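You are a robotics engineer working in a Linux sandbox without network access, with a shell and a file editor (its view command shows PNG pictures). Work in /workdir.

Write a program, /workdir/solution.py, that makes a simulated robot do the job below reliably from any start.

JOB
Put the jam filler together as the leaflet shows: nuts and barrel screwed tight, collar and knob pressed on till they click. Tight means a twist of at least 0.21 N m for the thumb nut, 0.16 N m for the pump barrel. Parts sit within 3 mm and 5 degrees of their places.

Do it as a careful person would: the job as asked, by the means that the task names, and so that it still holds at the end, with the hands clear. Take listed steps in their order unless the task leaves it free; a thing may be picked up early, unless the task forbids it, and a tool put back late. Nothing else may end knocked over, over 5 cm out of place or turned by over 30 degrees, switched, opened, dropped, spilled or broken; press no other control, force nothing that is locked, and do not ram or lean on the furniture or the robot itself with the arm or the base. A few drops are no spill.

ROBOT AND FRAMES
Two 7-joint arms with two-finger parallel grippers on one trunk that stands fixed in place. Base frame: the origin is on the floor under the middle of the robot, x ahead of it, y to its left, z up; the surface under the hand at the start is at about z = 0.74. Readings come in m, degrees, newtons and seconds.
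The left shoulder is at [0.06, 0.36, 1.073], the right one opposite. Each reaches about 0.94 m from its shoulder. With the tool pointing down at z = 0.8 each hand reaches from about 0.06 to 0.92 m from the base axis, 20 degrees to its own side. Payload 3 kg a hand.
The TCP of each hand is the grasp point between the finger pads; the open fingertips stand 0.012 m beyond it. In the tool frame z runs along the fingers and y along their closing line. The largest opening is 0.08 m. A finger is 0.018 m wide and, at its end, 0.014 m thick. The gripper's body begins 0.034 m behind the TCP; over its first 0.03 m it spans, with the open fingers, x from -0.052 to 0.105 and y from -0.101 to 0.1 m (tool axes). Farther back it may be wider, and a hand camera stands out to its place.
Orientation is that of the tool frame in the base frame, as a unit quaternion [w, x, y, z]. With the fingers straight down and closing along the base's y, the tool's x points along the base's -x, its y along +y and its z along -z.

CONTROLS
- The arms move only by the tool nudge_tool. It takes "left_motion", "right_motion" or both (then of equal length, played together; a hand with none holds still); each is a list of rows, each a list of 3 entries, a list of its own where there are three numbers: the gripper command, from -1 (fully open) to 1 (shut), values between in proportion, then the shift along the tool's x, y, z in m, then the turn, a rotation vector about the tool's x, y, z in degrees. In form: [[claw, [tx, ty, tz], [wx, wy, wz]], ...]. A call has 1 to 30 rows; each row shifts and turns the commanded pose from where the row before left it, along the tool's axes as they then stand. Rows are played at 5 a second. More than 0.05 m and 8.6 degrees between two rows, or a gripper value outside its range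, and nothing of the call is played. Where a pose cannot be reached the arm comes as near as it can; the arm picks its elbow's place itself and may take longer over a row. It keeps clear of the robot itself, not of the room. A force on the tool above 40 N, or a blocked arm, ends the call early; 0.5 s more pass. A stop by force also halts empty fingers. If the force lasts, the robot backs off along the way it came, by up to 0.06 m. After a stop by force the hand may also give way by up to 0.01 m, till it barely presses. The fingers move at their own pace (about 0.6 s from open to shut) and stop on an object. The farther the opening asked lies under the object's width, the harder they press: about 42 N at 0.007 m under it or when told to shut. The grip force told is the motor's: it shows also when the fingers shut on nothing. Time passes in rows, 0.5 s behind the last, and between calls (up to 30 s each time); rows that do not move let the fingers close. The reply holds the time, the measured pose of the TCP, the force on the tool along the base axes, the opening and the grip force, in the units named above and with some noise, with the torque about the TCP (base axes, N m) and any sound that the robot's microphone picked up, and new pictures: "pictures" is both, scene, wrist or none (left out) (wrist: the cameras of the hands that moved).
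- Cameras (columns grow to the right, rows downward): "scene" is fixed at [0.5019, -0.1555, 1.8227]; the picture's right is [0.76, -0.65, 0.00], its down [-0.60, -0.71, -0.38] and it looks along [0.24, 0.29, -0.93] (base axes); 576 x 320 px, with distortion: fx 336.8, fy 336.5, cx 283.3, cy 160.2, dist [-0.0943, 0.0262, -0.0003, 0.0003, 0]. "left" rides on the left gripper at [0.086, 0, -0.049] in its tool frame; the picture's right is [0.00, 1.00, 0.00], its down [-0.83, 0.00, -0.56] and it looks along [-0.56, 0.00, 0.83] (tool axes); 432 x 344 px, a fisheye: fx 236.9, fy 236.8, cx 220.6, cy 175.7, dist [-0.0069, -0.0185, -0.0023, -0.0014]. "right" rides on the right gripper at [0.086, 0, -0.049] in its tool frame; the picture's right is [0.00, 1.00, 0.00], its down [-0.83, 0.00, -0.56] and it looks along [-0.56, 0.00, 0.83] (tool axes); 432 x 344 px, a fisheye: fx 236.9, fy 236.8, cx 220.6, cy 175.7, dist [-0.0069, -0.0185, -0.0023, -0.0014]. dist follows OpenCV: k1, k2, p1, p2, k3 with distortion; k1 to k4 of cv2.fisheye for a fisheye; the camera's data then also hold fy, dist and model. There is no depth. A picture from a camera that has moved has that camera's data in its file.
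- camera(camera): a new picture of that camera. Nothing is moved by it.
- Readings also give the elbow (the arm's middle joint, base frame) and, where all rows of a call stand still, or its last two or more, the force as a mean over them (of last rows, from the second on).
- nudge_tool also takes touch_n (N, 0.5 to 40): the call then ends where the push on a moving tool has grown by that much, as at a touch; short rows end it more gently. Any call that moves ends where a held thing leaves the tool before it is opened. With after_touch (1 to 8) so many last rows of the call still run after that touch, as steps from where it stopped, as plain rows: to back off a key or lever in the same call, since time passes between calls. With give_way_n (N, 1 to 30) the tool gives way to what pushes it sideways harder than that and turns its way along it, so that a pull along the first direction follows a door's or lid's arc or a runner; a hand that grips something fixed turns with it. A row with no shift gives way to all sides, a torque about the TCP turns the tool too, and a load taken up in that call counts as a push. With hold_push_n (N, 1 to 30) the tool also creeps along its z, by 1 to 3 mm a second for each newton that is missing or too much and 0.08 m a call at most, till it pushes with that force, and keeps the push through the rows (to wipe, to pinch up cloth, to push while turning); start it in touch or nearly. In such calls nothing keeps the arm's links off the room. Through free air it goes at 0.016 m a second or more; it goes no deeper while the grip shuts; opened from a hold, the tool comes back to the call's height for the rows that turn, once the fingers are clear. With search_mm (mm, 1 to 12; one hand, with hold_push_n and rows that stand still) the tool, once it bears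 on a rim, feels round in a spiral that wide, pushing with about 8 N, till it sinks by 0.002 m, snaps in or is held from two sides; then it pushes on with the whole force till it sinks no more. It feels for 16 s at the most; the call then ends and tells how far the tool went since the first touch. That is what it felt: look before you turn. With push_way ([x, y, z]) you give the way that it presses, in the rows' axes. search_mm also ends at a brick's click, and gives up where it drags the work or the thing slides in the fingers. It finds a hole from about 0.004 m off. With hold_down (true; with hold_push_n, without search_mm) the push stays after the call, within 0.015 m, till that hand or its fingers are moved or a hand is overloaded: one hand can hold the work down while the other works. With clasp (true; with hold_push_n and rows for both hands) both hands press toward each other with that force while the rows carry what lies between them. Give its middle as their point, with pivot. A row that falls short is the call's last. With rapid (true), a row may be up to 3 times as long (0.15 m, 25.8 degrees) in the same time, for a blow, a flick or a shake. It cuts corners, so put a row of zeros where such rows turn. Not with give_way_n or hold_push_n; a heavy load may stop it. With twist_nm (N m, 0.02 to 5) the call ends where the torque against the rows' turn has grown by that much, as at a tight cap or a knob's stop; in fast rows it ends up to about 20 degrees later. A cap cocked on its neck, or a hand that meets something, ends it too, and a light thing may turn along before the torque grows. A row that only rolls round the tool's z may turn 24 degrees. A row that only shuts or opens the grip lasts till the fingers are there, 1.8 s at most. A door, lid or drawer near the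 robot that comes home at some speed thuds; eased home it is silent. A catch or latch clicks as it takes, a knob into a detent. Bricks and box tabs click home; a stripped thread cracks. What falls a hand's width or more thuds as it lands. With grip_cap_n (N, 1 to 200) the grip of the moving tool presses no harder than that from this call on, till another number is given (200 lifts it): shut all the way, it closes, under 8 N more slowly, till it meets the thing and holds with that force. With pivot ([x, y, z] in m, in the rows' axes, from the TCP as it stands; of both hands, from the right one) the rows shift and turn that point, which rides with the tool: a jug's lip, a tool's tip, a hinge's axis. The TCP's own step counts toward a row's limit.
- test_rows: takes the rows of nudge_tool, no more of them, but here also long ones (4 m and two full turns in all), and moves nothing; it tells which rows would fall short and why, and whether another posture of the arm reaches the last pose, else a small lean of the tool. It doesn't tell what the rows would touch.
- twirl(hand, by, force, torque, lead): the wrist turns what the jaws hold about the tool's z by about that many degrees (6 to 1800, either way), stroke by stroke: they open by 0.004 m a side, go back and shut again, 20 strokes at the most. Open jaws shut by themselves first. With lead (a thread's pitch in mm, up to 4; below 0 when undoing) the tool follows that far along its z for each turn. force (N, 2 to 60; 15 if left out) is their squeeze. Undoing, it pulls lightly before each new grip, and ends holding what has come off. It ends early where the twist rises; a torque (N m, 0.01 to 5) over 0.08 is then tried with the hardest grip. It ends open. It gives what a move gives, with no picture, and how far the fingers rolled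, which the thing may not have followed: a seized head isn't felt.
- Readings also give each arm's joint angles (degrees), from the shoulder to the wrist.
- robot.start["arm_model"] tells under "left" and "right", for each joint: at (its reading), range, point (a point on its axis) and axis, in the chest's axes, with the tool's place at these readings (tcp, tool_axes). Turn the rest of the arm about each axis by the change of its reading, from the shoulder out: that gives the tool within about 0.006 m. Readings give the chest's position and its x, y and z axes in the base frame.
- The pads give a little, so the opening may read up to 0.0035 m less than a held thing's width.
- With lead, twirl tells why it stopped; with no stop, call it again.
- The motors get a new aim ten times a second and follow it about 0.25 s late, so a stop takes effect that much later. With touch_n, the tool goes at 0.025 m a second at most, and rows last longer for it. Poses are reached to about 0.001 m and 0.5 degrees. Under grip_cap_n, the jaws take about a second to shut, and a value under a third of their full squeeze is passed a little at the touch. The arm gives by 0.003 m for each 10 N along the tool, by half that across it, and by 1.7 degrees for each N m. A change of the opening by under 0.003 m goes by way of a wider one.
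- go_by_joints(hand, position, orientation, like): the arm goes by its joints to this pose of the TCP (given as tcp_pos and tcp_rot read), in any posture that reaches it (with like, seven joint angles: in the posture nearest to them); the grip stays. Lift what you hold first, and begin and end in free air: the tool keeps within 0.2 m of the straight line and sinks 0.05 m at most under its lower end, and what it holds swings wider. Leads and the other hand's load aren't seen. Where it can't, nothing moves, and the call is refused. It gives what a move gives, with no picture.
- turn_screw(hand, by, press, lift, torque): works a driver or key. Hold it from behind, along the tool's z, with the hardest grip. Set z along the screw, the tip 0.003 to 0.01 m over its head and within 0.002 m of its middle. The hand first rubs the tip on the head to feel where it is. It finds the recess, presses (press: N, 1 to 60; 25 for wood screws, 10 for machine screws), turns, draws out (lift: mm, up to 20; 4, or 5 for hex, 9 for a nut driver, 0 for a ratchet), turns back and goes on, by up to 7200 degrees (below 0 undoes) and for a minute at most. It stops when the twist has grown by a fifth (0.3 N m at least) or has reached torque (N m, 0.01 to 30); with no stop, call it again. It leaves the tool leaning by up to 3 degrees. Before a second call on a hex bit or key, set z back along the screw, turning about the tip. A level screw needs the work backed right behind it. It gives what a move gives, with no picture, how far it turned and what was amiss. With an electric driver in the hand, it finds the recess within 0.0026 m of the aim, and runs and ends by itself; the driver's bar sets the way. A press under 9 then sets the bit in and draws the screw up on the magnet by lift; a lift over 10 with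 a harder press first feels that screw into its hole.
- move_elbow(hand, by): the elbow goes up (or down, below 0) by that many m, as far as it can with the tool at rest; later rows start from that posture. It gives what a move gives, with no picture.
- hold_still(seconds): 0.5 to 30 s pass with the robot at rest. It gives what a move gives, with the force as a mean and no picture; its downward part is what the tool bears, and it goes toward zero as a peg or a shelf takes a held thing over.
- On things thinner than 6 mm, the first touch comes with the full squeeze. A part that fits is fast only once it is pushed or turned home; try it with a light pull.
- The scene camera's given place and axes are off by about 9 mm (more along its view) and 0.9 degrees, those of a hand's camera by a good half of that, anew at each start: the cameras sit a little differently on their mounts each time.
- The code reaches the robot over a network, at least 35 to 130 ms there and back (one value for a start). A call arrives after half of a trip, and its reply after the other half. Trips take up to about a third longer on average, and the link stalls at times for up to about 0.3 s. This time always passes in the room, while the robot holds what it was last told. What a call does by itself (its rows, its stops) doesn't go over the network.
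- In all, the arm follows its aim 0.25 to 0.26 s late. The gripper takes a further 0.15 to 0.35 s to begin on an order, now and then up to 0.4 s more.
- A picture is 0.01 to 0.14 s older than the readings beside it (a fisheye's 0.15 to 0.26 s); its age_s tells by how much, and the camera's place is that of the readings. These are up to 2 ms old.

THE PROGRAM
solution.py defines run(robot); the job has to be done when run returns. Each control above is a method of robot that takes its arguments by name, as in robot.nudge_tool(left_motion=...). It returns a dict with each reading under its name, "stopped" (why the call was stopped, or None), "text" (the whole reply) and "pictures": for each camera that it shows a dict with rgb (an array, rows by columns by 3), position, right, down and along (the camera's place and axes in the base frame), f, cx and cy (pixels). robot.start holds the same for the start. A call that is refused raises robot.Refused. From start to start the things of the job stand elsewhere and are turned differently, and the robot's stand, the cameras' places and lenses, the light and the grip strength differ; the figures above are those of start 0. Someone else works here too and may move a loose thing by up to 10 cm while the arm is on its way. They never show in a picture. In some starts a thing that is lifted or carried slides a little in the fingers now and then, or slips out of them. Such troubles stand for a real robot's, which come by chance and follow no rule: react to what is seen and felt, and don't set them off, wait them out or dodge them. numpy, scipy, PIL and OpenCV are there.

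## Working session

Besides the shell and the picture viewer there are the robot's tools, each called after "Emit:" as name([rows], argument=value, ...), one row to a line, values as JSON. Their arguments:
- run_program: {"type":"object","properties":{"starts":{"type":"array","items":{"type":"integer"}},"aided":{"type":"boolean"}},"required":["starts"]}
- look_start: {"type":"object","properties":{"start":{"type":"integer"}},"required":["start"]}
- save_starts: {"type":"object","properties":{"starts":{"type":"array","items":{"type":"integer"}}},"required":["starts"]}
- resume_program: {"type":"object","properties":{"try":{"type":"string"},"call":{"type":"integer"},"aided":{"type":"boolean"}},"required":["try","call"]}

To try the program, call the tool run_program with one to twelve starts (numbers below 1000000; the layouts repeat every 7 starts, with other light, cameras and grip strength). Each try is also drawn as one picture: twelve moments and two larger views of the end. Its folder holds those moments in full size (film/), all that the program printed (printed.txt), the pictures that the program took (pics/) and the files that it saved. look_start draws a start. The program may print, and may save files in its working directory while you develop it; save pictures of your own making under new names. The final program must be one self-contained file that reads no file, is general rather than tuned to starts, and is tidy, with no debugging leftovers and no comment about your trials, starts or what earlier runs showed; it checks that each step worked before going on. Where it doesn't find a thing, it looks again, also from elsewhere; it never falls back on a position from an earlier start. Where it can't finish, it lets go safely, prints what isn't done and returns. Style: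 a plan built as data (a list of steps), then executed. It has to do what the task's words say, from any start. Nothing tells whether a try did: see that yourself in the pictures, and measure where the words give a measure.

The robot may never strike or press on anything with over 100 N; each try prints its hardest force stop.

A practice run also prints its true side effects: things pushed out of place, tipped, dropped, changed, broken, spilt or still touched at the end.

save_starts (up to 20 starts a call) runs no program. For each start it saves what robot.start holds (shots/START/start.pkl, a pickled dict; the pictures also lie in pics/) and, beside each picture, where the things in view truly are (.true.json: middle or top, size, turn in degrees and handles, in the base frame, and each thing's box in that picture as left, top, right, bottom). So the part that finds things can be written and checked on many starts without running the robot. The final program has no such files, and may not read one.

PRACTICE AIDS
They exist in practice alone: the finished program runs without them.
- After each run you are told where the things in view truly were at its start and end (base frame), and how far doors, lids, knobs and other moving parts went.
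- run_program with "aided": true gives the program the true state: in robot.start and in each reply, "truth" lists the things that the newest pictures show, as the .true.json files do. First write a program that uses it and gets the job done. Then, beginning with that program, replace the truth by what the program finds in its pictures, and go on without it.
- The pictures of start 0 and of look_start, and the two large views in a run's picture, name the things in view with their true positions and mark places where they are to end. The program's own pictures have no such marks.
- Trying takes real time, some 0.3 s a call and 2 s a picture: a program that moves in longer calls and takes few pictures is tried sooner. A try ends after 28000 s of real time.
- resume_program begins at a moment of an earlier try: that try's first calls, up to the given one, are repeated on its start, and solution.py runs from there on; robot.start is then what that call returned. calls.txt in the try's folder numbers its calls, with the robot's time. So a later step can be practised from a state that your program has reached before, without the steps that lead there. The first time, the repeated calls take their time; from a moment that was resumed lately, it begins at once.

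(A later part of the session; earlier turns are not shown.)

```bash
cd /workdir && cat src/f_job.py src/z_dev.py
```

```text
# ---------------------------------------------------------------- getting ready

STUDS = [(82 * side, 25, 66) for side in SIDES]
SOCKETS = [(45 * side, -39, 16) for side in SIDES]
CALIBRATION_VIEWS = ((0.23, 0, 0), (0.2, 75, 10), (0.16, -40, 15), (0.2, -95, 10), (0.2, -170, 25))


def calibrate_on_base(worker, arm):
    """Learns how a hand's camera sits from views of the base; returns the pictures."""
    scene, base = worker.scene, worker.scene["base"]
    pictures = [worker.view(arm, base.middle, *view) for view in CALIBRATION_VIEWS]
    quality = calibrate(arm, base, pictures, scene.screens(base))
    trace("calibrated", arm.side, quality, arm.mount[:3, 3] / MM, turn_of(arm.mount))  #DEV
    if quality < 0.7:
        raise Setback("the views of the base do not agree")
    return pictures


def survey(worker):
    scene, arm = worker.scene, worker.left
    ahead = [np.array([arm.shoulder[0] + 0.74, y, TABLE]) for y in (0.45, -0.1, 0.17)]
    pictures = [worker.view(arm, target, 0.36) for target in ahead]
    if not any(scene.find(scene["base"], [picture]) for picture in pictures[::-1]):
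        raise Setback("the base is not to be seen")
    pictures += calibrate_on_base(worker, arm)
    scene.find_front(pictures)
    trace("front", scene.front)  #DEV
    for name in LOOSE[1:]:
        if not scene.find(scene[name], pictures):
            raise Setback(f"the {name} is not to be seen")
        if name == "board":
            scene.stock_board(pictures[1:3])


def work_place(scene):
    """Where the base is to stand: near the front, between both arms' reach and clear of the board."""
    board = apply(scene["board"].pose, scene["board"].shape.skin)
    pose = frame((scene.front + 0.13, 0.17, TABLE), turn(-70 * UP))
    while clearance(scene["base"].shape, pose, board, 0.04) < 0.03:
        pose = shifted(pose, (0, 0.005, 0))
    return pose


def towed(pose, stud, by):
    """The poses that the base passes through when a stud is drawn along and its other end trails."""
    stud = np.array([*stud[:2], 0]) * MM
    tail = -stud * 1.3
    poses = [pose]
    for _ in range(12):
        front, rear = apply(poses[-1], [stud, tail])
        poses.append(spun(shifted(poses[-1], by / 12), wrap(bearing(front + by / 12 - rear) - bearing(front - rear)),
                          front + by / 12))
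    return poses


def draw_base_in(worker):
    """Draws the base, by one stud and then the other, to where a hand can stand upright over it."""
    scene, base = worker.scene, worker.scene["base"]
    goal = work_place(scene)
    studs = np.array(STUDS) * MM
    heavy = np.vstack([apply(scene[name].pose, scene[name].shape.skin) for name in ("board", "block")])

    worker.reserved = np.vstack([sweep(base.shape, [base.pose, goal, goal @ frame((0, -0.06, 0))]),
                                 sweep(scene["block"].shape, block_way(worker))])
    doomed = [thing for thing in scene.small() if clearance(thing.shape, thing.pose, sweep(base.shape, [goal])) < 0.012]

    def off(pose):
        return np.linalg.norm(apply(pose, studs) - apply(goal, studs), axis=1)

    def cost(path):
        cramped = 0.012 - min(clearance(base.shape, pose, heavy) for pose in path[1:])
        in_way = [thing for thing in scene.small() if thing not in doomed
                  and clearance(thing.shape, thing.pose, sweep(base.shape, path[::3])) < 0.012]
        return off(path[-1]).sum() + 20 * max(0.0, cramped) + 0.05 * len(in_way)

    for _ in range(7):
        if off(base.pose).max() < 0.015:
            return
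        pulls = [(stud, share * (apply(goal, at) - apply(base.pose, at)) + (0, aside, 0))
                 for stud, at in zip(STUDS, studs) for share in (1, 0.5) for aside in (0, 0.015, 0.03)]
        stud, by = min(pulls, key=lambda pull: cost(towed(base.pose, *pull)))
        path = towed(base.pose, stud, by)
        trace("tow", stud, by, path[-1][:2, 3], bearing(path[-1][:3, 0]))  #DEV
        worker.clear_away(sweep(base.shape, path))
        across = bearing(by) - bearing(base.pose[:3, 0]) + 90
        grips = [Grip(stud, 8, 12, tuple(across + end + side * askew for end in (0, 180) for side in SIDES),
                      (-30, -20, -10, 0, 10, 20, 30)) for askew in (0, 20, 40, 60)]
        worker.drag(base, grips, by, path[-1])
    raise Setback("the base does not come to its place")


def block_way(worker):
    """The poses that the block passes on its way to where the left hand can lift it upright."""
    block, arm = worker.scene["block"], worker.left
    short = 0.012 - arm.slack(frame(block.place + 0.02 * UP, FINGERS_DOWN))
    by = -heading(arm.facing(block.place)) * (short + 5 * MM if short > 4 * MM else 0)
    return [shifted(block.pose, by * share) for share in np.linspace(0, 1, 8)]


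def draw_block_in(worker):
    """Draws the block within reach by one of its sockets."""
    block, arm = worker.scene["block"], worker.left
    for _ in range(3):
        path = block_way(worker)
        by = path[-1][:3, 3] - block.place
        if length(by) < MM:
            return
        socket = min(SOCKETS, key=lambda at: length(apply(block.pose, np.array(at) * MM) - arm.shoulder))
        worker.clear_away(sweep(block.shape, path), margin=0.008)
        worker.drag(block, [Grip(socket, 19.6, 8, (90,), (0, 10, 20, 30))], by, path[-1])
    raise Setback("the block does not come within reach")


# ---------------------------------------------------------------- the leaflet's steps

@dataclass(frozen=True)
class Seat:
    """Where a part belongs on another and how it gets there, in millimetres along its own axis.

    It meets the other part when it is travel short of its place, and is let go rest short of it.
    """
    part: str
    on: str
    place: tuple
    travel: float
    rest: float = 0
    lying: bool = False
    snaps: bool = False

    def pose(self, scene, short=0.0):
        axes = FORWARDS if self.lying else np.eye(3)
        return scene[self.on].pose @ frame(np.array(self.place) * MM, axes) @ frame(short * MM * UP)


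class Fitting:
    """A part in a hand on its way into its seat."""

    def __init__(self, worker, seat):
        self.worker, self.scene, self.seat = worker, worker.scene, seat
        self.part = self.scene[seat.part]
        self.arm = worker.fetch(self.part, lambda: seat.pose(self.scene, seat.rest))
        goal = seat.pose(self.scene, seat.rest)
        self.spin = inverse(goal) @ worker.tool_for(self.arm, goal) @ self.part.offset
        self.arm.heard.clear()

    def tool(self, short):
        """The tool pose that has the part so many millimetres short of its place."""
        return self.seat.pose(self.scene, short) @ self.spin @ inverse(self.part.offset)

    @property
    def error(self):
        """Where the part is, in millimetres, as seen from its place."""
        return apply(inverse(self.seat.pose(self.scene)), self.part.place) / MM

    @property
    def done(self):
        if self.seat.snaps:
            return [sound for sound in self.arm.heard if sound in ("snap", "pop")][-1:] == ["snap"]
        return self.error[2] < self.seat.rest + 1.8

    def present(self):
        """Holds the part before its seat, with a fresh look at both."""
        arm, base = self.arm, self.scene["base"]
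        aside = -0.085 * base.pose[:3, 1] if self.seat.on == "base" else 0
        self.worker.travel(arm, shifted(self.tool(self.seat.travel + 12), aside))
        picture = arm.look()
        self.worker.examine(arm, picture)
        self.worker.check(base, picture)
        self.worker.travel(arm, self.tool(self.seat.travel + 12), 4 * MM)
        arm.settle(self.tool(self.seat.travel + 3), 0.8 * MM, 3)

    def insert(self):
        """Feels the part in, searching round where it catches; draws it back if it will not go."""
        arm, seat = self.arm, self.seat
        way = -seat.pose(self.scene)[:3, 2]
        arm.feel(self.tool(seat.rest - 3), 4)
        trace("felt", self.error)  #DEV
        for _ in range(2):
            self.worker.keep_hold(arm)
            if self.done:
                break
            if seat.snaps and self.error[2] < 3.5:
                arm.push(way, 18, 12)
            else:
                arm.push(way, 8, search_mm=3)
            trace("searched", self.error)  #DEV
        self.worker.keep_hold(arm)
        if not self.done:
            arm.move(shifted(arm.pose, way * MM * (self.error[2] - seat.travel - 12)), 4 * MM)
            raise Setback(f"the {self.part.name} does not go in")

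    def finish(self):
        self.worker.let_go(self.arm)
        self.part.pose = self.seat.pose(self.scene, self.seat.rest)
        self.part.attach(self.scene[self.seat.on])
        self.part.fitted = True
        self.scene.touched()


def inspect(worker, arm, seat, short):
    """Looks whether a part is in its seat and no more than so far short of its place."""
    scene, part = worker.scene, worker.scene[seat.part]
    picture = arm.look()
    placed = scene.confirm(scene["base"], picture)
    pose, quality = scene.sound(part, seat.pose(scene), seat.travel, picture)
    measured = apply(inverse(seat.pose(scene)), pose[:3, 3])[2] / MM
    trace("short", measured)  #DEV
    tell(arm, part.kind)  #DEV
    if quality < SEEN or not placed:
        part.lose()
        raise Setback(f"the {part.name} is not in its seat")
    if measured > short + 3:
        part.pose = seat.pose(scene, measured)
        raise Setback(f"the {part.name} is {measured:.0f} mm short of its place")
    part.pose = seat.pose(scene, short)


def put_in(worker, seat):
    begun = worker.scene[seat.part].fitted
    fitting = Fitting(worker, seat)
    if not begun:
        fitting.present()
    fitting.insert()
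    fitting.finish()
    inspect(worker, fitting.arm, seat, seat.rest)


def drop_in(worker, seat):
    """Lets a part go in the mouth of its seat, and looks down after it."""
    fitting = Fitting(worker, seat)
    fitting.present()
    fitting.arm.feel(fitting.tool(seat.rest - 3), 2)
    trace("felt", fitting.error)  #DEV
    worker.keep_hold(fitting.arm)
    fitting.finish()
    arm, home = worker.left, seat.pose(worker.scene)
    fitting.part.pose = home
    axes = tool_axes(arm.facing(home[:3, 3]))
    worker.travel(arm, frame(home[:3, 3] + 0.08 * UP - axes @ arm.CAMERA_PLACE * (1, 1, 0), axes))
    try:  #DEV
        inspect(worker, arm, seat, 0)  #DEV
    except Setback:  #DEV
        fitting.part.pose = home; fitting.part.attach(worker.scene[seat.on]); fitting.part.fitted = True  #DEV


def holds_twist(arm, twist):
    """Turns on by small steps and tells whether the twist, read at rest, gets this high."""
    arm.grip(0)
    arm.pause(1)
    slack = arm.moment[2]
    for _ in range(10):
        arm.roll(0.5, 2)
        arm.pause(1)
        if arm.moment[2] - slack >= twist:
            return True
    return False


def tighten(worker, seat, twist, pitch):
    """Screws a part down until it takes somewhat more than the twist that counts as tight."""
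    part = worker.scene[seat.part]
    grip = replace(GRIPS[part.kind], pitches=(0,))
    arm, hold = worker.choose(part, part.pose, grip)
    if arm is None:
        raise Setback(f"no hand can stand over the {part.name}")
    worker.seize(arm, part, grip, hold)
    arm.roll(90, 8, hold_push_n=4)
    for _ in range(5):
        arm.call("twirl", hand=arm.side, by=1440, force=15, torque=twist + 0.09, lead=pitch)
        if arm.stopped and holds_twist(arm, twist + 0.05):
            break
    else:
        raise Setback(f"the {part.name} does not get tight")
    worker.let_go(arm)
    worker.scene.touched()
    inspect(worker, arm, seat, 0)


class Stop(Exception):
    pass


BLOCK = Seat("block", "base", (0, 25, 39.5), 50)
LEFT_NUT = Seat("left nut", "block", (-82, 0, 31.8), 18, rest=8.5)
RIGHT_NUT = Seat("right nut", "block", (82, 0, 31.8), 18, rest=8.5)
LEFT_NOZZLE = Seat("left nozzle", "block", (-45, -24.5, 15.8), 18, lying=True)
RIGHT_NOZZLE = Seat("right nozzle", "block", (45, -24.5, 15.8), 18, lying=True)
BARREL = Seat("barrel", "block", (36, 0, 14.2), 18, rest=5)
PISTON = Seat("piston", "barrel", (0, 0, 0), 75)
COLLAR = Seat("collar", "barrel", (0, 0, 67), 45, snaps=True)
KNOB = Seat("knob", "piston", (0, 0, 100.3), 12, snaps=True)
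CAGE = Seat("cage", "block", (-36, 0, 14.2), 18)
BALL = Seat("ball", "cage", (0, 0, 3), 34, rest=34)
HOPPER = Seat("hopper", "block", (-36, 0, 31.8), 19)
LID = Seat("lid", "hopper", (0, 0, 92.2), 8)

PLAN = [
    ("find the parts", survey),
    ("draw the base within reach", draw_base_in),
    ("calibrate the right camera", lambda worker: calibrate_on_base(worker, worker.right)),
    ("draw the block within reach", draw_block_in),
    ("block onto the studs", put_in, BLOCK),
    ("left thumb nut onto its stud", put_in, LEFT_NUT),
    ("left thumb nut tight", tighten, LEFT_NUT, 0.21, 1.25),
    ("right thumb nut onto its stud", put_in, RIGHT_NUT),
    ("right thumb nut tight", tighten, RIGHT_NUT, 0.21, 1.25),
    ("left nozzle into its socket", put_in, LEFT_NOZZLE),
    ("right nozzle into its socket", put_in, RIGHT_NOZZLE),
    ("pump barrel into the block", put_in, BARREL),
    ("pump barrel tight", tighten, BARREL, 0.16, 1.5),
    ("piston into the barrel", put_in, PISTON),
    ("collar pressed onto the barrel", put_in, COLLAR),
    ("knob pressed onto the rod", put_in, KNOB),
    ("valve cage into the blue ring", put_in, CAGE),
    ("valve ball into the cage", drop_in, BALL),
    ("hopper over the cage", put_in, HOPPER),
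    ("lid onto the hopper", put_in, LID),
]


def run(robot):
    robot = Logged(robot)  #DEV
    worker = Worker(robot)
    for number, (title, action, *details) in enumerate(PLAN):
        if not begin(worker, number, title):  #DEV
            continue  #DEV
        for attempt in range(4):
            try:
                if attempt:
                    worker.recover()
                    for thing in worker.scene.things.values():
                        if not thing.known and thing.last_seen is not None:
                            worker.locate(thing)
                action(worker, *details)
                break
            except Setback as setback:
                trace("SETBACK", setback)  #DEV
                print(f"{title}: {setback}")
        else:
            return


# ---------------------------------------------------------------- development aids
import pickle, base64, time, traceback
np.set_printoptions(suppress=True, precision=4, linewidth=250)
KIND = {'filler base':'base','pump block':'block','jam nozzle':'nozzle','valve cage':'cage','valve ball':'ball','jam hopper':'hopper','hopper lid':'lid','piston':'piston','thumb nut':'nut','pump barrel':'barrel','barrel collar':'collar','pump knob':'knob','draining board':'board'}
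DEV = {'calls': 0, 'time': 0.0, 'truth': [], 'pics': 0, 'worker': None, 'step': 0, 'shots': []}
def trace(*a):
    with open('log.txt', 'a') as f:
        print(f"{DEV['time']:6.1f}", *[round(x, 3) if isinstance(x, float) else x for x in a], file=f)
def show(p): return f"{(p[:3,3]*1e3).round(1)} yaw {bearing(p[:3,0]):.1f} lean {swing(UP,p[:3,2])[:2].round(1)}"
def log(tag, thing, pose, quality, picture):
    mid = apply(pose, thing.shape.middle)
    c = [t for t in DEV['truth'] if KIND.get(t['name']) == thing.kind]
    e = ''
    if c:
        t = min(c, key=lambda t: length(t['centre'] - mid)); e = f"err {((mid - t['centre'])*1e3).round(1)} tyaw {t['yaw']} ttilt {t['tilt']}"
    d = ((pose[:3,3]-thing.place)*1e3).round(1) if thing.known else ''
    if tag != 'moved' and (tag != 'found' or quality > 0.4):
        trace('  ', tag, thing.name, f"q {quality:.2f} pic {getattr(picture,'number',None)}", show(pose), 'd', d, e)
def state_of(w):
    cname = lambda c: None if c is None else getattr(c, 'name', None) or c.side
    return {'things': {n: (cname(t.carrier), None if t.offset is None else t.offset.tolist(), t.fitted) for n, t in w.scene.things.items()},
            'arms': {a.side: (a.mount.tolist(), a.claw, cname(a.load)) for a in w.arms}, 'front': w.scene.front, 'step': DEV['step'], 'calls': DEV['calls']}
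def restore(w, s):
    by = {**w.scene.things, 'left': w.left, 'right': w.right, None: None}
    for n, (c, o, f) in s['things'].items():
        t = w.scene[n]; t.carrier, t.offset, t.fitted = by[c], None if o is None else np.array(o), f
    for a in w.arms:
        m, a.claw, l = s['arms'][a.side]; a.mount, a.load = np.array(m), by[l]
    w.scene.front = s['front']; DEV['calls'] = s['calls']; DEV['step'] = s['step']
def mark(w, name):
    if not DEV.get('fresh'): w.left.pause()
    open(f"state_{DEV['step']}{name and '_'+name}.txt", 'w').write(repr(state_of(w)))
    trace('MARK', DEV['step'], name, 'call', DEV['calls'])
def begin(w, number, title):
    if DEV['worker'] is None:
        DEV['worker'] = w
        if STATE: restore(w, STATE)
        if 'experiment' in globals():
            experiment(w); raise Stop()
    if number < DEV['step'] or number in SKIP: return False
    if number > LAST: raise Stop()
    DEV['step'] = number
    trace('=====', number, title); mark(w, '')
    return True
_look = Arm.look
def look(self):
    p = _look(self); p.number = DEV['pics']; DEV['pics'] += 1
    w = DEV['worker']
    pickle.dump({'side': self.side, 'pose': self.pose, 'opening': self.opening, 'state': state_of(w), 'data': {**DEV['data'], 'rgb': cv2.imencode('.png', DEV['data']['rgb'])[1]}, 'truth': DEV['truth']}, open(f'p{p.number}.pkl', 'wb'))
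    return p
Arm.look = look
class Logged:
    def __init__(s, robot): s.r = robot; s.start = robot.start; s.Refused = robot.Refused
    def __getattr__(s, name):
        def call(**k):
            r = getattr(s.r, name)(**k); DEV['calls'] += 1
            if r.get('truth'): DEV['truth'] = r['truth']
            if name == 'camera':
                DEV['data'] = r['pictures'][k['camera']]; return r
            if name == 'test_rows': return r
            if name == 'hold_still' and k['seconds'] == 0.5: DEV['time'] = r['time']; return r
            DEV['time'] = r['time']
            h = k.get('hand') or ('right' if 'right_motion' in k else 'left')
            if name == 'hold_still': h = DEV.get('hand', h)
            DEV['hand'] = h
            rows = k.get(h + '_motion', [])
            opts = {a: np.round(b, 2).tolist() for a, b in k.items() if 'motion' not in a and a != 'hand'}
            extra = [l for l in r['text'].split('\n') if l.strip() and not l.startswith(('time', 'left_', 'right_', 'chest', 'left joints', 'right joints'))]
            q = r[h + '_tcp_rot']; y, l = split(frame(axes=Rotation.from_quat([q[1], q[2], q[3], q[0]]).as_matrix()), 0)
            trace(f"#{DEV['calls']}", h[0], name if name != 'nudge_tool' else len(rows), opts or '', (np.array(r[h + '_tcp_pos']) * 1e3).round(1), f"y{y:.1f} t{length(l):.1f}", 'F', *r[h + '_force'], 'M', *r[h + '_moment'], 'w', round(r[h + '_grip_width'] * 1e3, 1), r[h + '_grasp_force'], *extra)
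            return r
        return call
_run = run
def run(robot):
    t0 = time.time()
    try: _run(robot)
    except Stop: print('stop')
    except Exception:
        trace(traceback.format_exc()); print(traceback.format_exc()[-600:])
    print('step', DEV['step'], 'time', DEV['time'], 'pics', DEV['pics'], 'real', round(time.time() - t0))
def tell(a, *names):
    T = DEV['truth']; B = [t for t in T if t['name'] == 'pump block']
    for t in T:
        if KIND.get(t['name']) in names and length(np.array(t['centre'][:2]) - a.pose[:2, 3]) < 0.07:
            rel = ''
            if B and t is not B[0]:
                rel = (apply(inverse(frame(np.array(B[0]['centre']) - 0.016 * UP, turn(UP * B[0]['yaw'])) @ frame((0, 0.009, 0))), t['centre']) / MM).round(1)
            trace('   TRUE', t['name'], t['centre'], t['yaw'], t['tilt'], t['foot_top_z'], rel)
def roll(a, by, step=12, **k):
    n = int(abs(by) / step + 0.99)
    a.call('nudge_tool', **{a.side + '_motion': [[a.claw, [0, 0, 0], [0, 0, by / n]]] * n}, **k)
```

```bash
cd /workdir && cat off.py lg build.py ed.py; ls runs runs/019* | head -80
```

```text
"""offline helpers: load program parts and old pictures"""
import glob, pickle, json, sys, time
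import numpy as np, cv2
np.set_printoptions(suppress=True,precision=4,linewidth=200)
def log(*a,**k): pass
def trace(*a,**k): pass
for f in ['a_geometry','b_vision','c_motion','d_search','e_handling','f_job']:
    try: src=open(f'/workdir/src/{f}.py').read()
    except FileNotFoundError: continue
    exec(compile(src,f'/workdir/src/{f}.py','exec'))
from geo import save, grid, pk
class FakeArm:
    def __init__(s,mount=None): s.mount=np.eye(4) if mount is None else mount
def qpose(r,h):
    q=r[h+'_tcp_rot']; return frame(r[h+'_tcp_pos'],Rotation.from_quat([q[1],q[2],q[3],q[0]]).as_matrix())
def oldpic(run,n,arm,h='left'):
    d=pk(glob.glob(f'/workdir/runs/{run}_*/{n}.pkl')[0]); r=d['last']
    p=Picture(d['pic'],arm,[(hand_shapes(r[h+'_grip_width'])[0],qpose(r,h))]); p.raw=d['pic']['rgb']; return p
def overlay(pic,items,size=480,pad=15,others=(),whole=False):
    U=[]
    for shape,pose in items:
        for t,X,px,n in outline(shape,pose,pic,others,2): U.append(px)
    U=np.vstack(U) if U else np.array([[0,0],[432,344.]]); lo,hi=U.min(0),U.max(0)
    if whole: lo,hi=np.array([15,0]),np.array([417,344])
    m=(lo+hi)/2; half=(hi-lo).max()/2+pad; k=size/2/half
    M=np.array([[-k,0,size/2+k*m[0]],[0,-k,size/2+k*m[1]]]); im=cv2.warpAffine(pic.raw,M,(size,size),flags=cv2.INTER_CUBIC)
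    for q in U@M[:,:2].T+M[:,2]: cv2.circle(im,tuple((q*16).astype(int)),10,(0,255,255),-1,cv2.LINE_AA,4)
    return im
def flat(x,y,yaw,z=0.74): return frame([x,y,z],turn(UP*yaw))
def show(p): return f"{(p[:3,3]*1e3).round(2)} yaw {bearing(p[:3,0]):.2f} lean {swing(UP,p[:3,2])[:2].round(2)}"
def truths(s):
    T={}
    for f in sorted(glob.glob(f'/workdir/shots/{s%7}/pics/*.true.json')+glob.glob(f'/workdir/shots/{s%7+7}/pics/*.true.json')):
        for t in json.load(open(f))['things']: T[(t['name'],tuple(t['centre']))]=t
    return list(T.values())
KIND={'filler base':'base','pump block':'block','jam nozzle':'nozzle','valve cage':'cage','valve ball':'ball','jam hopper':'hopper','hopper lid':'lid','piston':'piston','thumb nut':'nut','pump barrel':'barrel','barrel collar':'collar','pump knob':'knob','draining board':'board'}
def terr(thing,T):
    c=[t for t in T if KIND.get(t['name'])==thing.kind]
    if not c or not thing.known: return None
    t=min(c,key=lambda t:length(t['centre']-thing.middle)); return (thing.middle-t['centre'])*1e3,t
class FakeRobot:
    def __init__(s,i): s.start=pk(f'/workdir/shots/{i}/start.pkl')
def rundir(run,start=None): return sorted(glob.glob(f"/workdir/runs/{int(run):03d}_start{'*' if start is None else start}"))[0]
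def shot(d,n):
    """picture n of a try, with the worker as it was then"""
    s=pk(f'{d}/p{n}.pkl'); W=Worker(FakeRobot(0)); st=s['state']
    by={**W.scene.things,'left':W.left,'right':W.right,None:None}
    for k,(c,o,f) in st['things'].items():
        t=W.scene[k]; t.carrier,t.offset,t.fitted=by[c],None if o is None else np.array(o),f
    for a in W.arms:
        m,a.claw,l=st['arms'][a.side]; a.mount,a.load=np.array(m),by[l]
    W.scene.front=st['front']
    arm=by[s['side']]; arm.pose,arm.opening=s['pose'],s['opening']
    data={**s['data'],'rgb':cv2.imdecode(s['data']['rgb'],1)}
    p=Picture(data,arm,[(arm.fingers,arm.pose),(PALM,arm.pose)]); p.raw=data['rgb']; p.truth=s['truth']; p.W=W
    return p
def sheet(d,ns,name='a',cols=4,lines=True,k=1.0):
    ims=[]
    for n in ns:
        p=shot(d,n); sc=p.W.scene; im=cv2.resize(np.ascontiguousarray(p.raw[::-1,::-1]),None,fx=k,fy=k,interpolation=cv2.INTER_CUBIC)
        if lines:
            for t in sc.known():
                for _,X,px,_n in outline(t.shape,t.pose,p,sc.screens(t),4):
                    for q in (np.array([431,343])-px+.5)*k-.5: cv2.circle(im,tuple((q*16).astype(int)),8,(0,255,255),-1,cv2.LINE_AA,4)
        cv2.putText(im,str(n),(4,16),0,0.6,(255,255,0),2); ims.append(im)
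    save(name,grid(ims,cols))
#!/bin/bash
# lg run start [from-regex] : brief log ; V=1 for all calls, G=regex to keep
f=$(ls -d /workdir/runs/$(printf %03d $((10#$1)))_start$2)/log.txt
if [ -n "$3" ]; then cmd="sed -n /$3/,\$p"; else cmd=cat; fi
if [ -n "$V" ]; then $cmd $f | grep -v ' found '; else $cmd $f | grep -v ' found \|MARK\|confirm.*q 0.[89]\|confirm.*q 1.0' | awk '!/ #[0-9]+ / || /stopped|sound|click|twirl|search|hold_push|thud|hold_still|twist/'; fi | sed "s/stopped in row \([0-9]*\) ([a-z]* hand): the force on the tool changed by as much as was asked.*/TOUCH\1/; s/ lean \[0\. 0\.\]//; s/'push_way[^]]*\], //; s/, 'push_way[^]]*\]//; s/hold_push_n/hp/; s/the [a-z]* tool went since the first touch/went/; s/stopped in row [0-9]* ([a-z]* hand): it sank and bears again, or is held from two sides/SANK/; s/; the commanded pose is now[^;.]*//; s/the twist at the wrist rose to the torque asked for/TWIST/; s/, array([^)]*))/)/; s/\(\.[0-9][0-9]\)[0-9][0-9][0-9][0-9]*/\1/g; s/'//g; s/  */ /g" | grep -E "${G:-.}" | cut -c1-${W:-220}
"""build.py final | dev [--state file] [--last n] [--exp file]"""
import sys,glob,argparse
a=argparse.ArgumentParser(); a.add_argument('mode'); a.add_argument('--state'); a.add_argument('--last',type=int,default=99); a.add_argument('--exp'); a.add_argument('--skip',default=''); a=a.parse_args()
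src=''.join(open(f).read() for f in sorted(glob.glob('/workdir/src/[a-y]_*.py')))
if a.mode=='final':
    src='\n'.join(l for l in src.split('\n') if not l.rstrip().endswith('#DEV'))
else:
    src+=open('/workdir/src/z_dev.py').read()
    st=open(a.state).read() if a.state else 'None'
    src+=f"\nSTATE = {st}\nLAST = {a.last}\nSKIP = [{a.skip}]\n"
    if a.state: print('resume at call',eval(st)['calls'])
    if a.exp: src+=open(a.exp).read()
compile(src,'solution.py','exec'); open('/workdir/solution.py','w').write(src)
def sub(f,*pairs):
    p=f'/workdir/src/{f}' ; import glob; p=glob.glob(p+'*')[0]; s=open(p).read()
    for a,b in zip(pairs[::2],pairs[1::2]):
        assert s.count(a)==1,(f,s.count(a),a[:70]); s=s.replace(a,b)
    open(p,'w').write(s)
def between(f,a,b,new):
    import glob; p=glob.glob(f'/workdir/src/{f}*')[0]; s=open(p).read()
    assert s.count(a)==1,(f,s.count(a),a); i=s.index(a); j=len(s) if b is None else s.index(b,i+1)
    open(p,'w').write(s[:i]+new+s[j:])
runs:
002_start1
003_start6
004_start1
005_start1
006_start0
007_start1
007_start4
008_start5
009_start5
010_start1
010_start5
011_start1
012_start5
013_start1
013_start5
014_start1
014_start5
015_start5
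016_start1
016_start2
016_start3
016_start4
017_start1
017_start2
017_start4
018_start3
018_start4
018_start6
019_start10
019_start11
019_start12
019_start13
019_start5
019_start7
019_start8
019_start9

runs/019_start10:
calls.txt
film
film.png
log.txt
p0.pkl
p1.pkl
p10.pkl
p11.pkl
p12.pkl
p13.pkl
p14.pkl
p15.pkl
p16.pkl
p17.pkl
p18.pkl
p19.pkl
p2.pkl
p20.pkl
p21.pkl
p22.pkl
p23.pkl
p24.pkl
p25.pkl
p26.pkl
p27.pkl
p28.pkl
p29.pkl
p3.pkl
p30.pkl
p31.pkl
p32.pkl
p33.pkl
p34.pkl
p35.pkl
p36.pkl
p37.pkl
p38.pkl
p39.pkl
p4.pkl
p40.pkl
p41.pkl
```

```bash
cd /workdir && V=1 ./lg 19 8 '=====.5' | head -120 | cut -c1-230
```

```text
 242.7 ===== 5 left thumb nut onto its stud
 245.5 MARK 5 call 131
 245.5 choose left nut left 45.286 (-1.39)
 250.0 #132 l 15 [876.7 341. 802.4] y-1.5 t10.2 F -0.1 1.1 0.1 M 0.04 0.02 0.0 w 46.0 0.1
 251.1 confirm left nut q 1.00 pic 29 [876.6 343.3 740. ] yaw 73.6 d [-2. 1.2 0. ] err [-0.4 0.3 0.3] tyaw -88.0 ttilt 0
 254.3 #135 l 12 {touch_n: 4} [876.4 343.3 755.4] y-1.5 t9.9 F 0.8 -0.2 0.0 M -0.01 0.01 0.01 w 46.0 0.1
 255.4 confirm left nut q 0.93 pic 30 [877.6 343.2 740. ] yaw 74.1 d [ 1. -0.1 0. ] err [0.6 0.2 0.3] tyaw -88.0 ttilt 0
 256.4 #138 l 1 [876.2 343.7 755.4] y-0.9 t9.9 F -0.1 -0.2 0.7 M -0.01 0.01 -0.01 w 46.0 0.1
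 258.1 #139 l 1 [876. 343.7 754.9] y-1.0 t9.9 F 0.4 0.3 0.2 M 0.02 0.01 -0.03 w 27.2 21.2
 261.2 #140 l 11 [675.1 258.8 855.6] y-12.6 t10.0 F 0.0 0.0 0.4 M 0.01 0.01 -0.04 w 27.2 20.6
 262.3 held left nut q 1.00 pic 31 [677. 258.3 841.1] yaw 62.4 lean [-0.4 -0.2] d [ 0.4 -0.1 0.5] err [-0.1 -0.7 0.4] tyaw -99.0 ttilt 1
 262.3 confirm base q 0.92 pic 31 [676.2 174.3 740. ] yaw -72.9 d [ 0. -0.2 0. ] err [-0.8 -0.7 1.8] tyaw -72.0 ttilt 0
 264.2 #143 l 1 [674.1 259.7 847.2] y-13.1 t10.2 F -0.4 -0.1 0.5 M -0.02 0.02 -0.01 w 27.2 21.3
 265.0 #144 l 1 [674.9 261. 847. ] y-13.1 t10.2 F 0.4 -0.5 -0.1 M 0.03 0.01 0.0 w 27.2 20.3
 267.7 #145 l 11 {touch_n: 4} [675. 260.6 834.3] y-12.7 t9.6 F -0.8 -0.8 0.4 M -0.02 -0.04 -0.02 w 27.0 20.9 TOUCH11
 267.7 felt [-0.1681 0.2692 8.5412]
 269.1 #146 l 1 [675.2 261.3 834.6] y-12.7 t9.6 F -1.4 0.0 0.3 M 0.02 -0.02 -0.01 w 39.3 0.0
 270.4 #147 l 4 [675.5 261.5 875.5] y-12.7 t9.6 F 0.6 -0.2 0.2 M 0.02 -0.01 -0.02 w 39.3 0.0
 271.5 confirm base q 0.90 pic 32 [675.9 174.4 740. ] yaw -72.9 d [-0.3 0.2 0. ] err [-1.1 -0.6 1.8] tyaw -72.0 ttilt 0
 271.5 sound left nut q 1.00 pic 32 [675.6 260.2 819.4] yaw -72.9 lean [-0.2 -0.3] d [-0. 0. -0.4] err [-0.4 0.2 -0.3] tyaw -99.0 ttilt 0
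 271.5 short 8.068
 271.5 TRUE thumb nut [0.676, 0.26, 0.827] -99.0 0 [0.819, 0.834] [-81.7 1.8 47. ]
 271.5 ===== 6 left thumb nut tight
 273.1 MARK 6 call 150
 273.1 choose left nut left 49.89 (-12.88)
 275.2 #151 l 4 [676. 260.4 879.4] y-12.7 t0.0 F 0.1 -0.2 0.3 M -0.01 0.0 0.02 w 45.9 0.0
 276.4 confirm base q 0.90 pic 33 [675.8 173.9 740. ] yaw -72.9 d [-0.1 -0.5 0. ] err [-1.2 -1.1 1.8] tyaw -72.0 ttilt 0
 280.2 #154 l 12 {touch_n: 4} [675.5 258.6 835. ] y-13.2 t0.0 F 0.7 -0.8 0.5 M 0.02 0.0 -0.03 w 45.9 0.0
 281.3 confirm base q 0.89 pic 34 [675.9 173.9 740. ] yaw -72.9 d [ 0. -0.3 0. ] err [-1.1 -1.1 1.8] tyaw -72.0 ttilt 0
 283.1 #157 l 1 [675.7 260.2 834.5] y-13.2 t0.0 F -0.6 0.2 0.2 M 0.01 0.01 -0.04 w 45.9 0.1
 284.8 #158 l 1 [675.8 260.2 834.6] y-12.6 t0.0 F 1.5 2.1 -0.2 M 0.0 0.01 -0.02 w 27.0 21.2
 286.9 #159 l 8 {hp: 4} [676.1 260.3 834.3] y-103.1 t0.1 F 0.2 1.9 4.5 M 0.05 0.05 -0.02 w 27.0 21.0
 350.9 #160 l twirl {by: 1440, force: 15, torque: 0.3, lead: 1.25} [676. 259.9 832.1] y126.1 t0.8 F 0.5 -0.4 -1.0 M 0.01 0.02 0.03 w 43.2 0.0 fingers rolled: 1030.0 strokes: 7
 413.7 #161 l twirl {by: 1440, force: 15, torque: 0.3, lead: 1.25} [676. 259.6 829. ] y126.1 t1.0 F -0.1 -0.1 0.1 M 0.02 -0.02 0.01 w 42.8 0.0 fingers rolled: 900.0 strokes: 6
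 451.3 #162 l twirl {by: 1440, force: 15, torque: 0.3, lead: 1.25} [675.6 260.6 829.3] y-105.0 t0.8 F 0.1 0.0 -1.0 M 0.02 -0.02 0.02 w 41.6 0.0 fingers rolled: 228.0 strokes: 4 stopped: TWIST
 453.0 #163 l 1 [675.6 260.6 829.3] y-105.0 t0.8 F -3.0 0.7 2.0 M -0.04 -0.16 -0.06 w 26.4 20.8
 454.6 #164 l hold_still {seconds: 1} [675.6 260.6 829.3] y-105.0 t0.8 F 1.0 -1.0 -0.6 M 0.04 0.08 0.02 w 26.4 21.0
 455.6 #165 l 2 [675.6 260.6 829.3] y-105.2 t0.8 F 0.5 -0.7 -0.1 M 0.0 -0.12 0.11 w 26.4 21.2
 457.1 #166 l hold_still {seconds: 1} [675.6 260.6 829.3] y-105.4 t0.7 F 1.8 -0.1 0.4 M -0.04 -0.1 0.1 w 26.4 20.9
 458.1 #167 l 2 [675.6 260.6 829.3] y-105.6 t0.7 F -1.7 -0.1 1.9 M -0.06 -0.13 0.18 w 26.4 20.7
 459.7 #168 l hold_still {seconds: 1} [675.6 260.6 829.2] y-105.8 t0.9 F -1.3 0.7 2.0 M -0.05 0.06 0.12 w 26.4 20.5
 460.7 #169 l 2 [675.6 260.6 829.2] y-106.0 t0.9 F -0.7 0.2 0.6 M -0.04 -0.24 0.11 w 26.4 21.1
 462.2 #170 l hold_still {seconds: 1} [675.6 260.6 829.2] y-106.1 t0.8 F -0.6 1.0 -0.9 M -0.11 -0.19 0.04 w 26.4 20.8
 463.2 #171 l 2 [675.6 260.6 829.2] y-106.4 t0.8 F -1.6 1.0 0.6 M 0.04 0.16 0.18 w 26.4 20.9
 464.8 #172 l hold_still {seconds: 1} [675.6 260.6 829.2] y-106.7 t0.8 F 0.9 -0.9 -0.1 M -0.13 -0.18 0.08 w 26.4 20.9
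 465.8 #173 l 2 [675.6 260.6 829.2] y-106.8 t0.8 F 1.5 -0.5 0.4 M -0.06 -0.19 0.08 w 26.4 21.5
 467.4 #174 l hold_still {seconds: 1} [675.6 260.6 829.1] y-107.2 t0.8 F -1.7 2.8 2.9 M -0.12 0.08 0.12 w 26.4 20.7
 468.4 #175 l 2 [675.6 260.6 829.1] y-107.5 t0.8 F -1.0 1.1 0.5 M -0.07 -0.19 0.24 w 26.5 20.9
 469.9 #176 l hold_still {seconds: 1} [675.6 260.6 829.1] y-107.7 t0.8 F 0.0 -1.3 0.2 M -0.03 -0.16 0.05 w 26.5 21.0
 470.9 #177 l 2 [675.6 260.6 829.1] y-108.0 t0.8 F -0.2 -0.9 -0.7 M -0.12 -0.22 0.15 w 26.5 21.1
 472.5 #178 l hold_still {seconds: 1} [675.6 260.6 829.1] y-108.2 t0.8 F -1.2 -0.1 -0.4 M 0.12 0.14 0.17 w 26.4 21.4
 473.4 #179 l 2 [675.6 260.6 829.2] y-108.4 t0.8 F 0.3 -1.2 -0.1 M 0.03 -0.02 0.21 w 26.4 21.5
 475.0 #180 l hold_still {seconds: 1} [675.6 260.6 829.2] y-108.7 t0.8 F -3.1 1.0 2.2 M -0.08 -0.06 0.09 w 26.5 20.4
 476.0 #181 l 2 [675.6 260.6 829.1] y-109.0 t0.8 F 2.0 -0.9 0.1 M -0.01 -0.11 0.16 w 26.5 21.0
 477.6 #182 l hold_still {seconds: 1} [675.6 260.6 829.1] y-109.2 t0.8 F 0.4 0.8 0.2 M 0.11 0.2 0.18 w 26.5 21.5
 478.6 #183 l 2 [675.6 260.6 829.1] y-109.4 t0.8 F -0.6 -0.5 0.1 M -0.08 -0.22 0.23 w 26.5 20.8
 480.1 #184 l hold_still {seconds: 1} [675.6 260.6 829.1] y-109.6 t0.8 F 2.2 -0.7 1.2 M -0.01 -0.15 0.02 w 26.5 20.9
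 551.4 #185 l twirl {by: 1440, force: 15, torque: 0.3, lead: 1.25} [673.4 263.4 834.9] y130.6 t1.0 F -0.2 -0.7 -0.6 M -0.01 -0.01 -0.02 w 41.6 0.1 fingers rolled: 840.0 strokes: 8
 591.2 #186 l twirl {by: 1440, force: 15, torque: 0.3, lead: 1.25} [674.8 260.9 835.6] y-89.8 t1.0 F -0.1 0.6 0.1 M -0.04 0.0 -0.01 w 41.7 0.1 fingers rolled: 195.0 strokes: 4 stopped: TWIST
 592.9 #187 l 1 [674.8 260.9 835.6] y-89.8 t0.9 F 1.3 0.4 0.2 M -0.02 0.22 0.02 w 26.9 20.5
 594.5 #188 l hold_still {seconds: 1} [674.8 260.9 835.6] y-89.7 t0.9 F 0.8 1.1 -0.2 M 0.02 0.17 0.02 w 26.9 21.6
 595.4 #189 l 2 [674.8 260.9 835.6] y-89.8 t0.9 F -0.1 0.2 0.8 M -0.01 -0.12 0.13 w 26.9 20.9
 597.0 #190 l hold_still {seconds: 1} [674.8 260.9 835.6] y-90.2 t0.9 F 1.2 -0.1 0.3 M 0.02 0.19 0.13 w 26.9 20.8
 598.0 #191 l 2 [674.8 260.9 835.6] y-90.3 t0.9 F 1.1 -0.1 -0.1 M 0.03 0.19 0.14 w 26.9 21.4
 599.7 #192 l hold_still {seconds: 1} [674.8 260.9 835.6] y-90.4 t1.0 F 1.7 0.1 0.7 M -0.02 -0.12 0.09 w 26.9 20.9
 600.8 #193 l 2 [674.8 260.9 835.6] y-90.6 t0.9 F 1.2 -0.8 1.1 M -0.04 0.08 0.2 w 26.9 21.0
 602.3 #194 l hold_still {seconds: 1} [674.8 260.9 835.6] y-91.0 t0.9 F 0.8 -0.6 0.3 M 0.03 0.08 0.19 w 26.9 21.1
 603.3 #195 l 2 [674.8 260.9 835.6] y-91.5 t1.1 F 0.1 -1.9 0.0 M -0.03 0.02 0.18 w 26.9 20.7
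 604.9 #196 l hold_still {seconds: 1} [674.8 260.9 835.6] y-91.6 t1.1 F -0.5 -0.9 0.9 M -0.03 -0.14 0.08 w 26.9 20.3
 605.9 #197 l 2 [674.8 260.9 835.6] y-91.8 t0.9 F 1.6 -0.5 -0.3 M -0.03 0.1 0.19 w 26.9 21.5
 607.4 #198 l hold_still {seconds: 1} [674.8 260.9 835.6] y-91.9 t1.0 F 0.0 0.3 0.0 M -0.01 -0.14 0.07 w 26.9 20.8
 608.4 #199 l 2 [674.8 260.9 835.6] y-92.3 t0.8 F 0.1 0.0 -0.2 M -0.03 -0.09 0.13 w 27.0 20.5
 610.0 #200 l hold_still {seconds: 1} [674.8 260.9 835.5] y-92.4 t0.9 F -1.3 0.7 0.6 M 0.04 0.21 0.06 w 27.0 20.9
 611.0 #201 l 2 [674.8 260.9 835.6] y-92.8 t0.9 F -1.1 0.5 1.3 M -0.01 -0.05 0.17 w 27.0 21.3
 612.5 #202 l hold_still {seconds: 1} [674.8 260.9 835.6] y-92.9 t0.9 F 1.0 -0.8 -0.4 M 0.02 0.16 0.1 w 27.0 20.9
 613.5 #203 l 2 [674.8 260.9 835.5] y-93.5 t1.1 F 0.8 0.1 0.2 M -0.02 0.04 0.2 w 27.0 21.4
 615.1 #204 l hold_still {seconds: 1} [674.8 260.9 835.5] y-93.6 t1.1 F 1.0 -0.5 -0.2 M 0.01 0.2 0.05 w 27.0 20.7
 616.1 #205 l 2 [674.8 260.9 835.5] y-93.9 t1.0 F 1.2 -1.1 0.3 M -0.05 -0.08 0.13 w 27.0 21.1
 617.7 #206 l hold_still {seconds: 1} [674.8 260.9 835.5] y-94.0 t1.0 F -0.5 0.3 -0.4 M 0.0 -0.08 0.08 w 27.0 21.3
 618.6 #207 l 2 [674.8 260.9 835.5] y-94.5 t1.0 F -0.4 -0.2 2.6 M -0.02 0.01 0.19 w 27.0 20.8
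 620.2 #208 l hold_still {seconds: 1} [674.8 260.8 835.5] y-94.6 t0.9 F -1.6 0.3 2.8 M -0.02 -0.06 0.07 w 27.0 21.4
 620.2 SETBACK the left nut does not get tight
 622.5 #210 l 1 [674.6 260.7 834.5] y-94.6 t0.9 F 0.7 0.0 -0.2 M -0.02 -0.02 -0.02 w 39.1 0.1
 623.9 #211 l 4 [675.6 260.1 875.5] y-94.6 t0.9 F 0.8 -1.1 -0.2 M 0.0 0.01 -0.03 w 39.1 0.1
 624.9 choose left nut left 49.89 (-12.91)
 628.6 #213 l 13 [674.8 260.5 880.1] y-13.1 t0.3 F 0.1 0.4 0.3 M -0.02 0.03 0.0 w 46.1 0.0
 629.6 confirm base q 0.94 pic 35 [675.1 175.4 740. ] yaw -72.7 d [-0.8 1.4 0. ] err [-0.9 -0.6 1.8] tyaw -72.0 ttilt 0
 633.4 #216 l 12 {touch_n: 4} [675.5 261.1 835.5] y-12.9 t0.4 F 0.6 0.0 1.1 M -0.02 -0.02 0.0 w 46.1 0.1
 634.5 confirm base q 0.88 pic 36 [674.9 175.4 740. ] yaw -72.7 d [-0.5 0.8 0. ] err [-1.1 -0.6 1.8] tyaw -72.0 ttilt 0
 636.0 #219 l 1 [673.9 260.9 834.4] y-12.9 t0.4 F -0.8 0.4 0.0 M -0.01 0.01 -0.02 w 46.1 0.1
 637.7 #220 l 1 [674.2 261.8 834.2] y-12.9 t0.5 F 0.4 2.5 0.0 M 0.17 -0.02 -0.04 w 26.6 20.9
 639.9 #221 l 8 {hp: 4} [674.2 259.6 833. ] y-102.7 t0.2 F 1.0 -1.2 5.6 M 0.01 -0.03 0.03 w 27.0 21.3
 706.5 #222 l twirl {by: 1440, force: 15, torque: 0.3, lead: 1.25} [673.2 263.7 835.6] y127.7 t0.6 F -0.3 -0.6 0.6 M 0.01 -0.01 -0.02 w 41.7 0.1 fingers rolled: 850.0 strokes: 8
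 773.8 #223 l twirl {by: 1440, force: 15, torque: 0.3, lead: 1.25} [670.5 263.7 836.9] y127.8 t0.4 F -1.3 -0.6 -0.2 M 0.01 -0.01 0.01 w 41.7 0.1 fingers rolled: 900.0 strokes: 6
 839.7 #224 l twirl {by: 1440, force: 15, torque: 0.3, lead: 1.25} [671. 264.1 836.4] y127.5 t0.7 F 1.3 0.0 -0.2 M -0.01 -0.02 0.05 w 41.6 0.1 fingers rolled: 900.0 strokes: 6
 901.3 #225 l twirl {by: 1440, force: 15, torque: 0.3, lead: 1.25} [670.8 264.2 836.7] y127.3 t1.5 F 0.3 -1.1 0.2 M -0.02 0.03 0.01 w 41.6 0.0 fingers rolled: 900.0 strokes: 6
 968.6 #226 l twirl {by: 1440, force: 15, torque: 0.3, lead: 1.25} [671.3 263.8 837.8] y130.5 t2.0 F -0.3 0.1 -0.8 M -0.04 0.01 0.01 w 41.3 0.1 fingers rolled: 557.0 strokes: 7
 968.6 SETBACK the left nut does not get tight
 970.7 #228 l 1 [671.3 263.9 837.7] y130.5 t2.0 F -0.5 0.1 -0.2 M 0.04 -0.01 0.0 w 53.2 0.0
 972.1 #229 l 4 [670. 264. 877.4] y130.5 t2.0 F 0.6 0.5 -0.3 M 0.01 0.01 0.02 w 53.2 0.1
 973.1 choose left nut left 49.893 (-12.71)
 980.5 #231 l 30 [675.7 260.8 880.2] y-12.9 t0.2 F 0.2 0.7 0.4 M 0.0 -0.01 0.01 w 46.2 0.0
 981.5 confirm base q 0.88 pic 37 [672.5 178. 740. ] yaw -72.1 d [-2.5 2.7 0. ] err [-0.5 -1. 1.8] tyaw -72.0 ttilt 0
 982.8 #234 l 1 [671. 263.5 880.5] y-11.9 t0.2 F 0.1 0.0 -0.2 M -0.02 0.03 0.0 w 46.2 0.0
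 985.8 #235 l 12 {touch_n: 4} [671.1 264.6 834.7] y-11.9 t0.1 F 0.4 0.1 -0.6 M 0.05 0.0 0.0 w 46.2 0.0
 986.9 confirm base q 0.87 pic 38 [672.8 178.3 740. ] yaw -72.1 d [0.2 0.3 0. ] err [-0.2 -0.7 1.8] tyaw -72.0 ttilt 0
 989.4 #238 l 1 [671. 264.5 834.6] y-12.2 t0.3 F 0.4 0.1 -0.1 M 0.0 0.02 -0.1 w 26.7 21.1
 991.6 #239 l 8 {hp: 4} [671.5 264.7 832.9] y-102.1 t0.0 F 0.3 1.0 5.5 M 0.01 -0.01 0.05 w 27.1 20.9
1053.8 #240 l twirl {by: 1440, force: 15, torque: 0.3, lead: 1.25} [669.4 265.4 836. ] y128.2 t0.4 F 0.0 0.7 -0.5 M 0.02 0.04 0.02 w 42.8 0.2 fingers rolled: 850.0 strokes: 6
1127.8 #241 l twirl {by: 1440, force: 15, torque: 0.3, lead: 1.25} [669.6 265.5 836.4] y-124.3 t0.8 F 0.4 0.7 0.2 M 0.02 0.0 0.0 w 41.9 0.2 fingers rolled: 760.0 strokes: 7 stopped: TWIST
1129.5 #242 l 1 [669.5 265.6 836.4] y-124.3 t0.8 F -1.9 1.6 2.3 M -0.09 -0.05 -0.01 w 26.9 21.2
1131.1 #243 l hold_still {seconds: 1} [669.5 265.6 836.4] y-124.3 t0.8 F 0.2 -0.9 -0.1 M -0.09 -0.13 -0.02 w 26.9 21.1
1132.0 #244 l 2 [669.5 265.6 836.4] y-124.7 t0.8 F -0.4 -1.5 0.1 M -0.05 -0.13 0.12 w 26.9 20.9
1133.6 #245 l hold_still {seconds: 1} [669.5 265.6 836.4] y-124.9 t0.8 F -0.4 -0.2 -0.7 M -0.11 -0.1 0.0 w 26.9 21.2
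1134.6 #246 l 2 [669.6 265.6 836.4] y-125.1 t0.7 F 1.0 -0.8 0.5 M 0.1 0.07 0.1 w 26.9 21.3
1136.2 #247 l hold_still {seconds: 1} [669.6 265.6 836.4] y-125.3 t0.7 F -1.5 0.2 1.8 M -0.09 -0.11 0.03 w 26.9 21.1
1137.2 #248 l 2 [669.6 265.6 836.4] y-125.6 t0.7 F -1.9 0.8 0.8 M -0.09 -0.1 0.13 w 26.9 20.6
1138.8 #249 l hold_still {seconds: 1} [669.6 265.6 836.4] y-125.7 t0.7 F 0.3 -0.4 0.2 M 0.09 0.12 0.05 w 26.9 21.2
1139.8 #250 l 2 [669.6 265.7 836.4] y-126.0 t0.7 F -0.1 -0.2 -0.3 M -0.11 -0.15 0.03 w 26.9 21.1
1141.3 #251 l hold_still {seconds: 1} [669.6 265.7 836.4] y-126.1 t0.7 F -2.5 0.6 1.7 M -0.01 0.02 0.1 w 26.9 21.1
```

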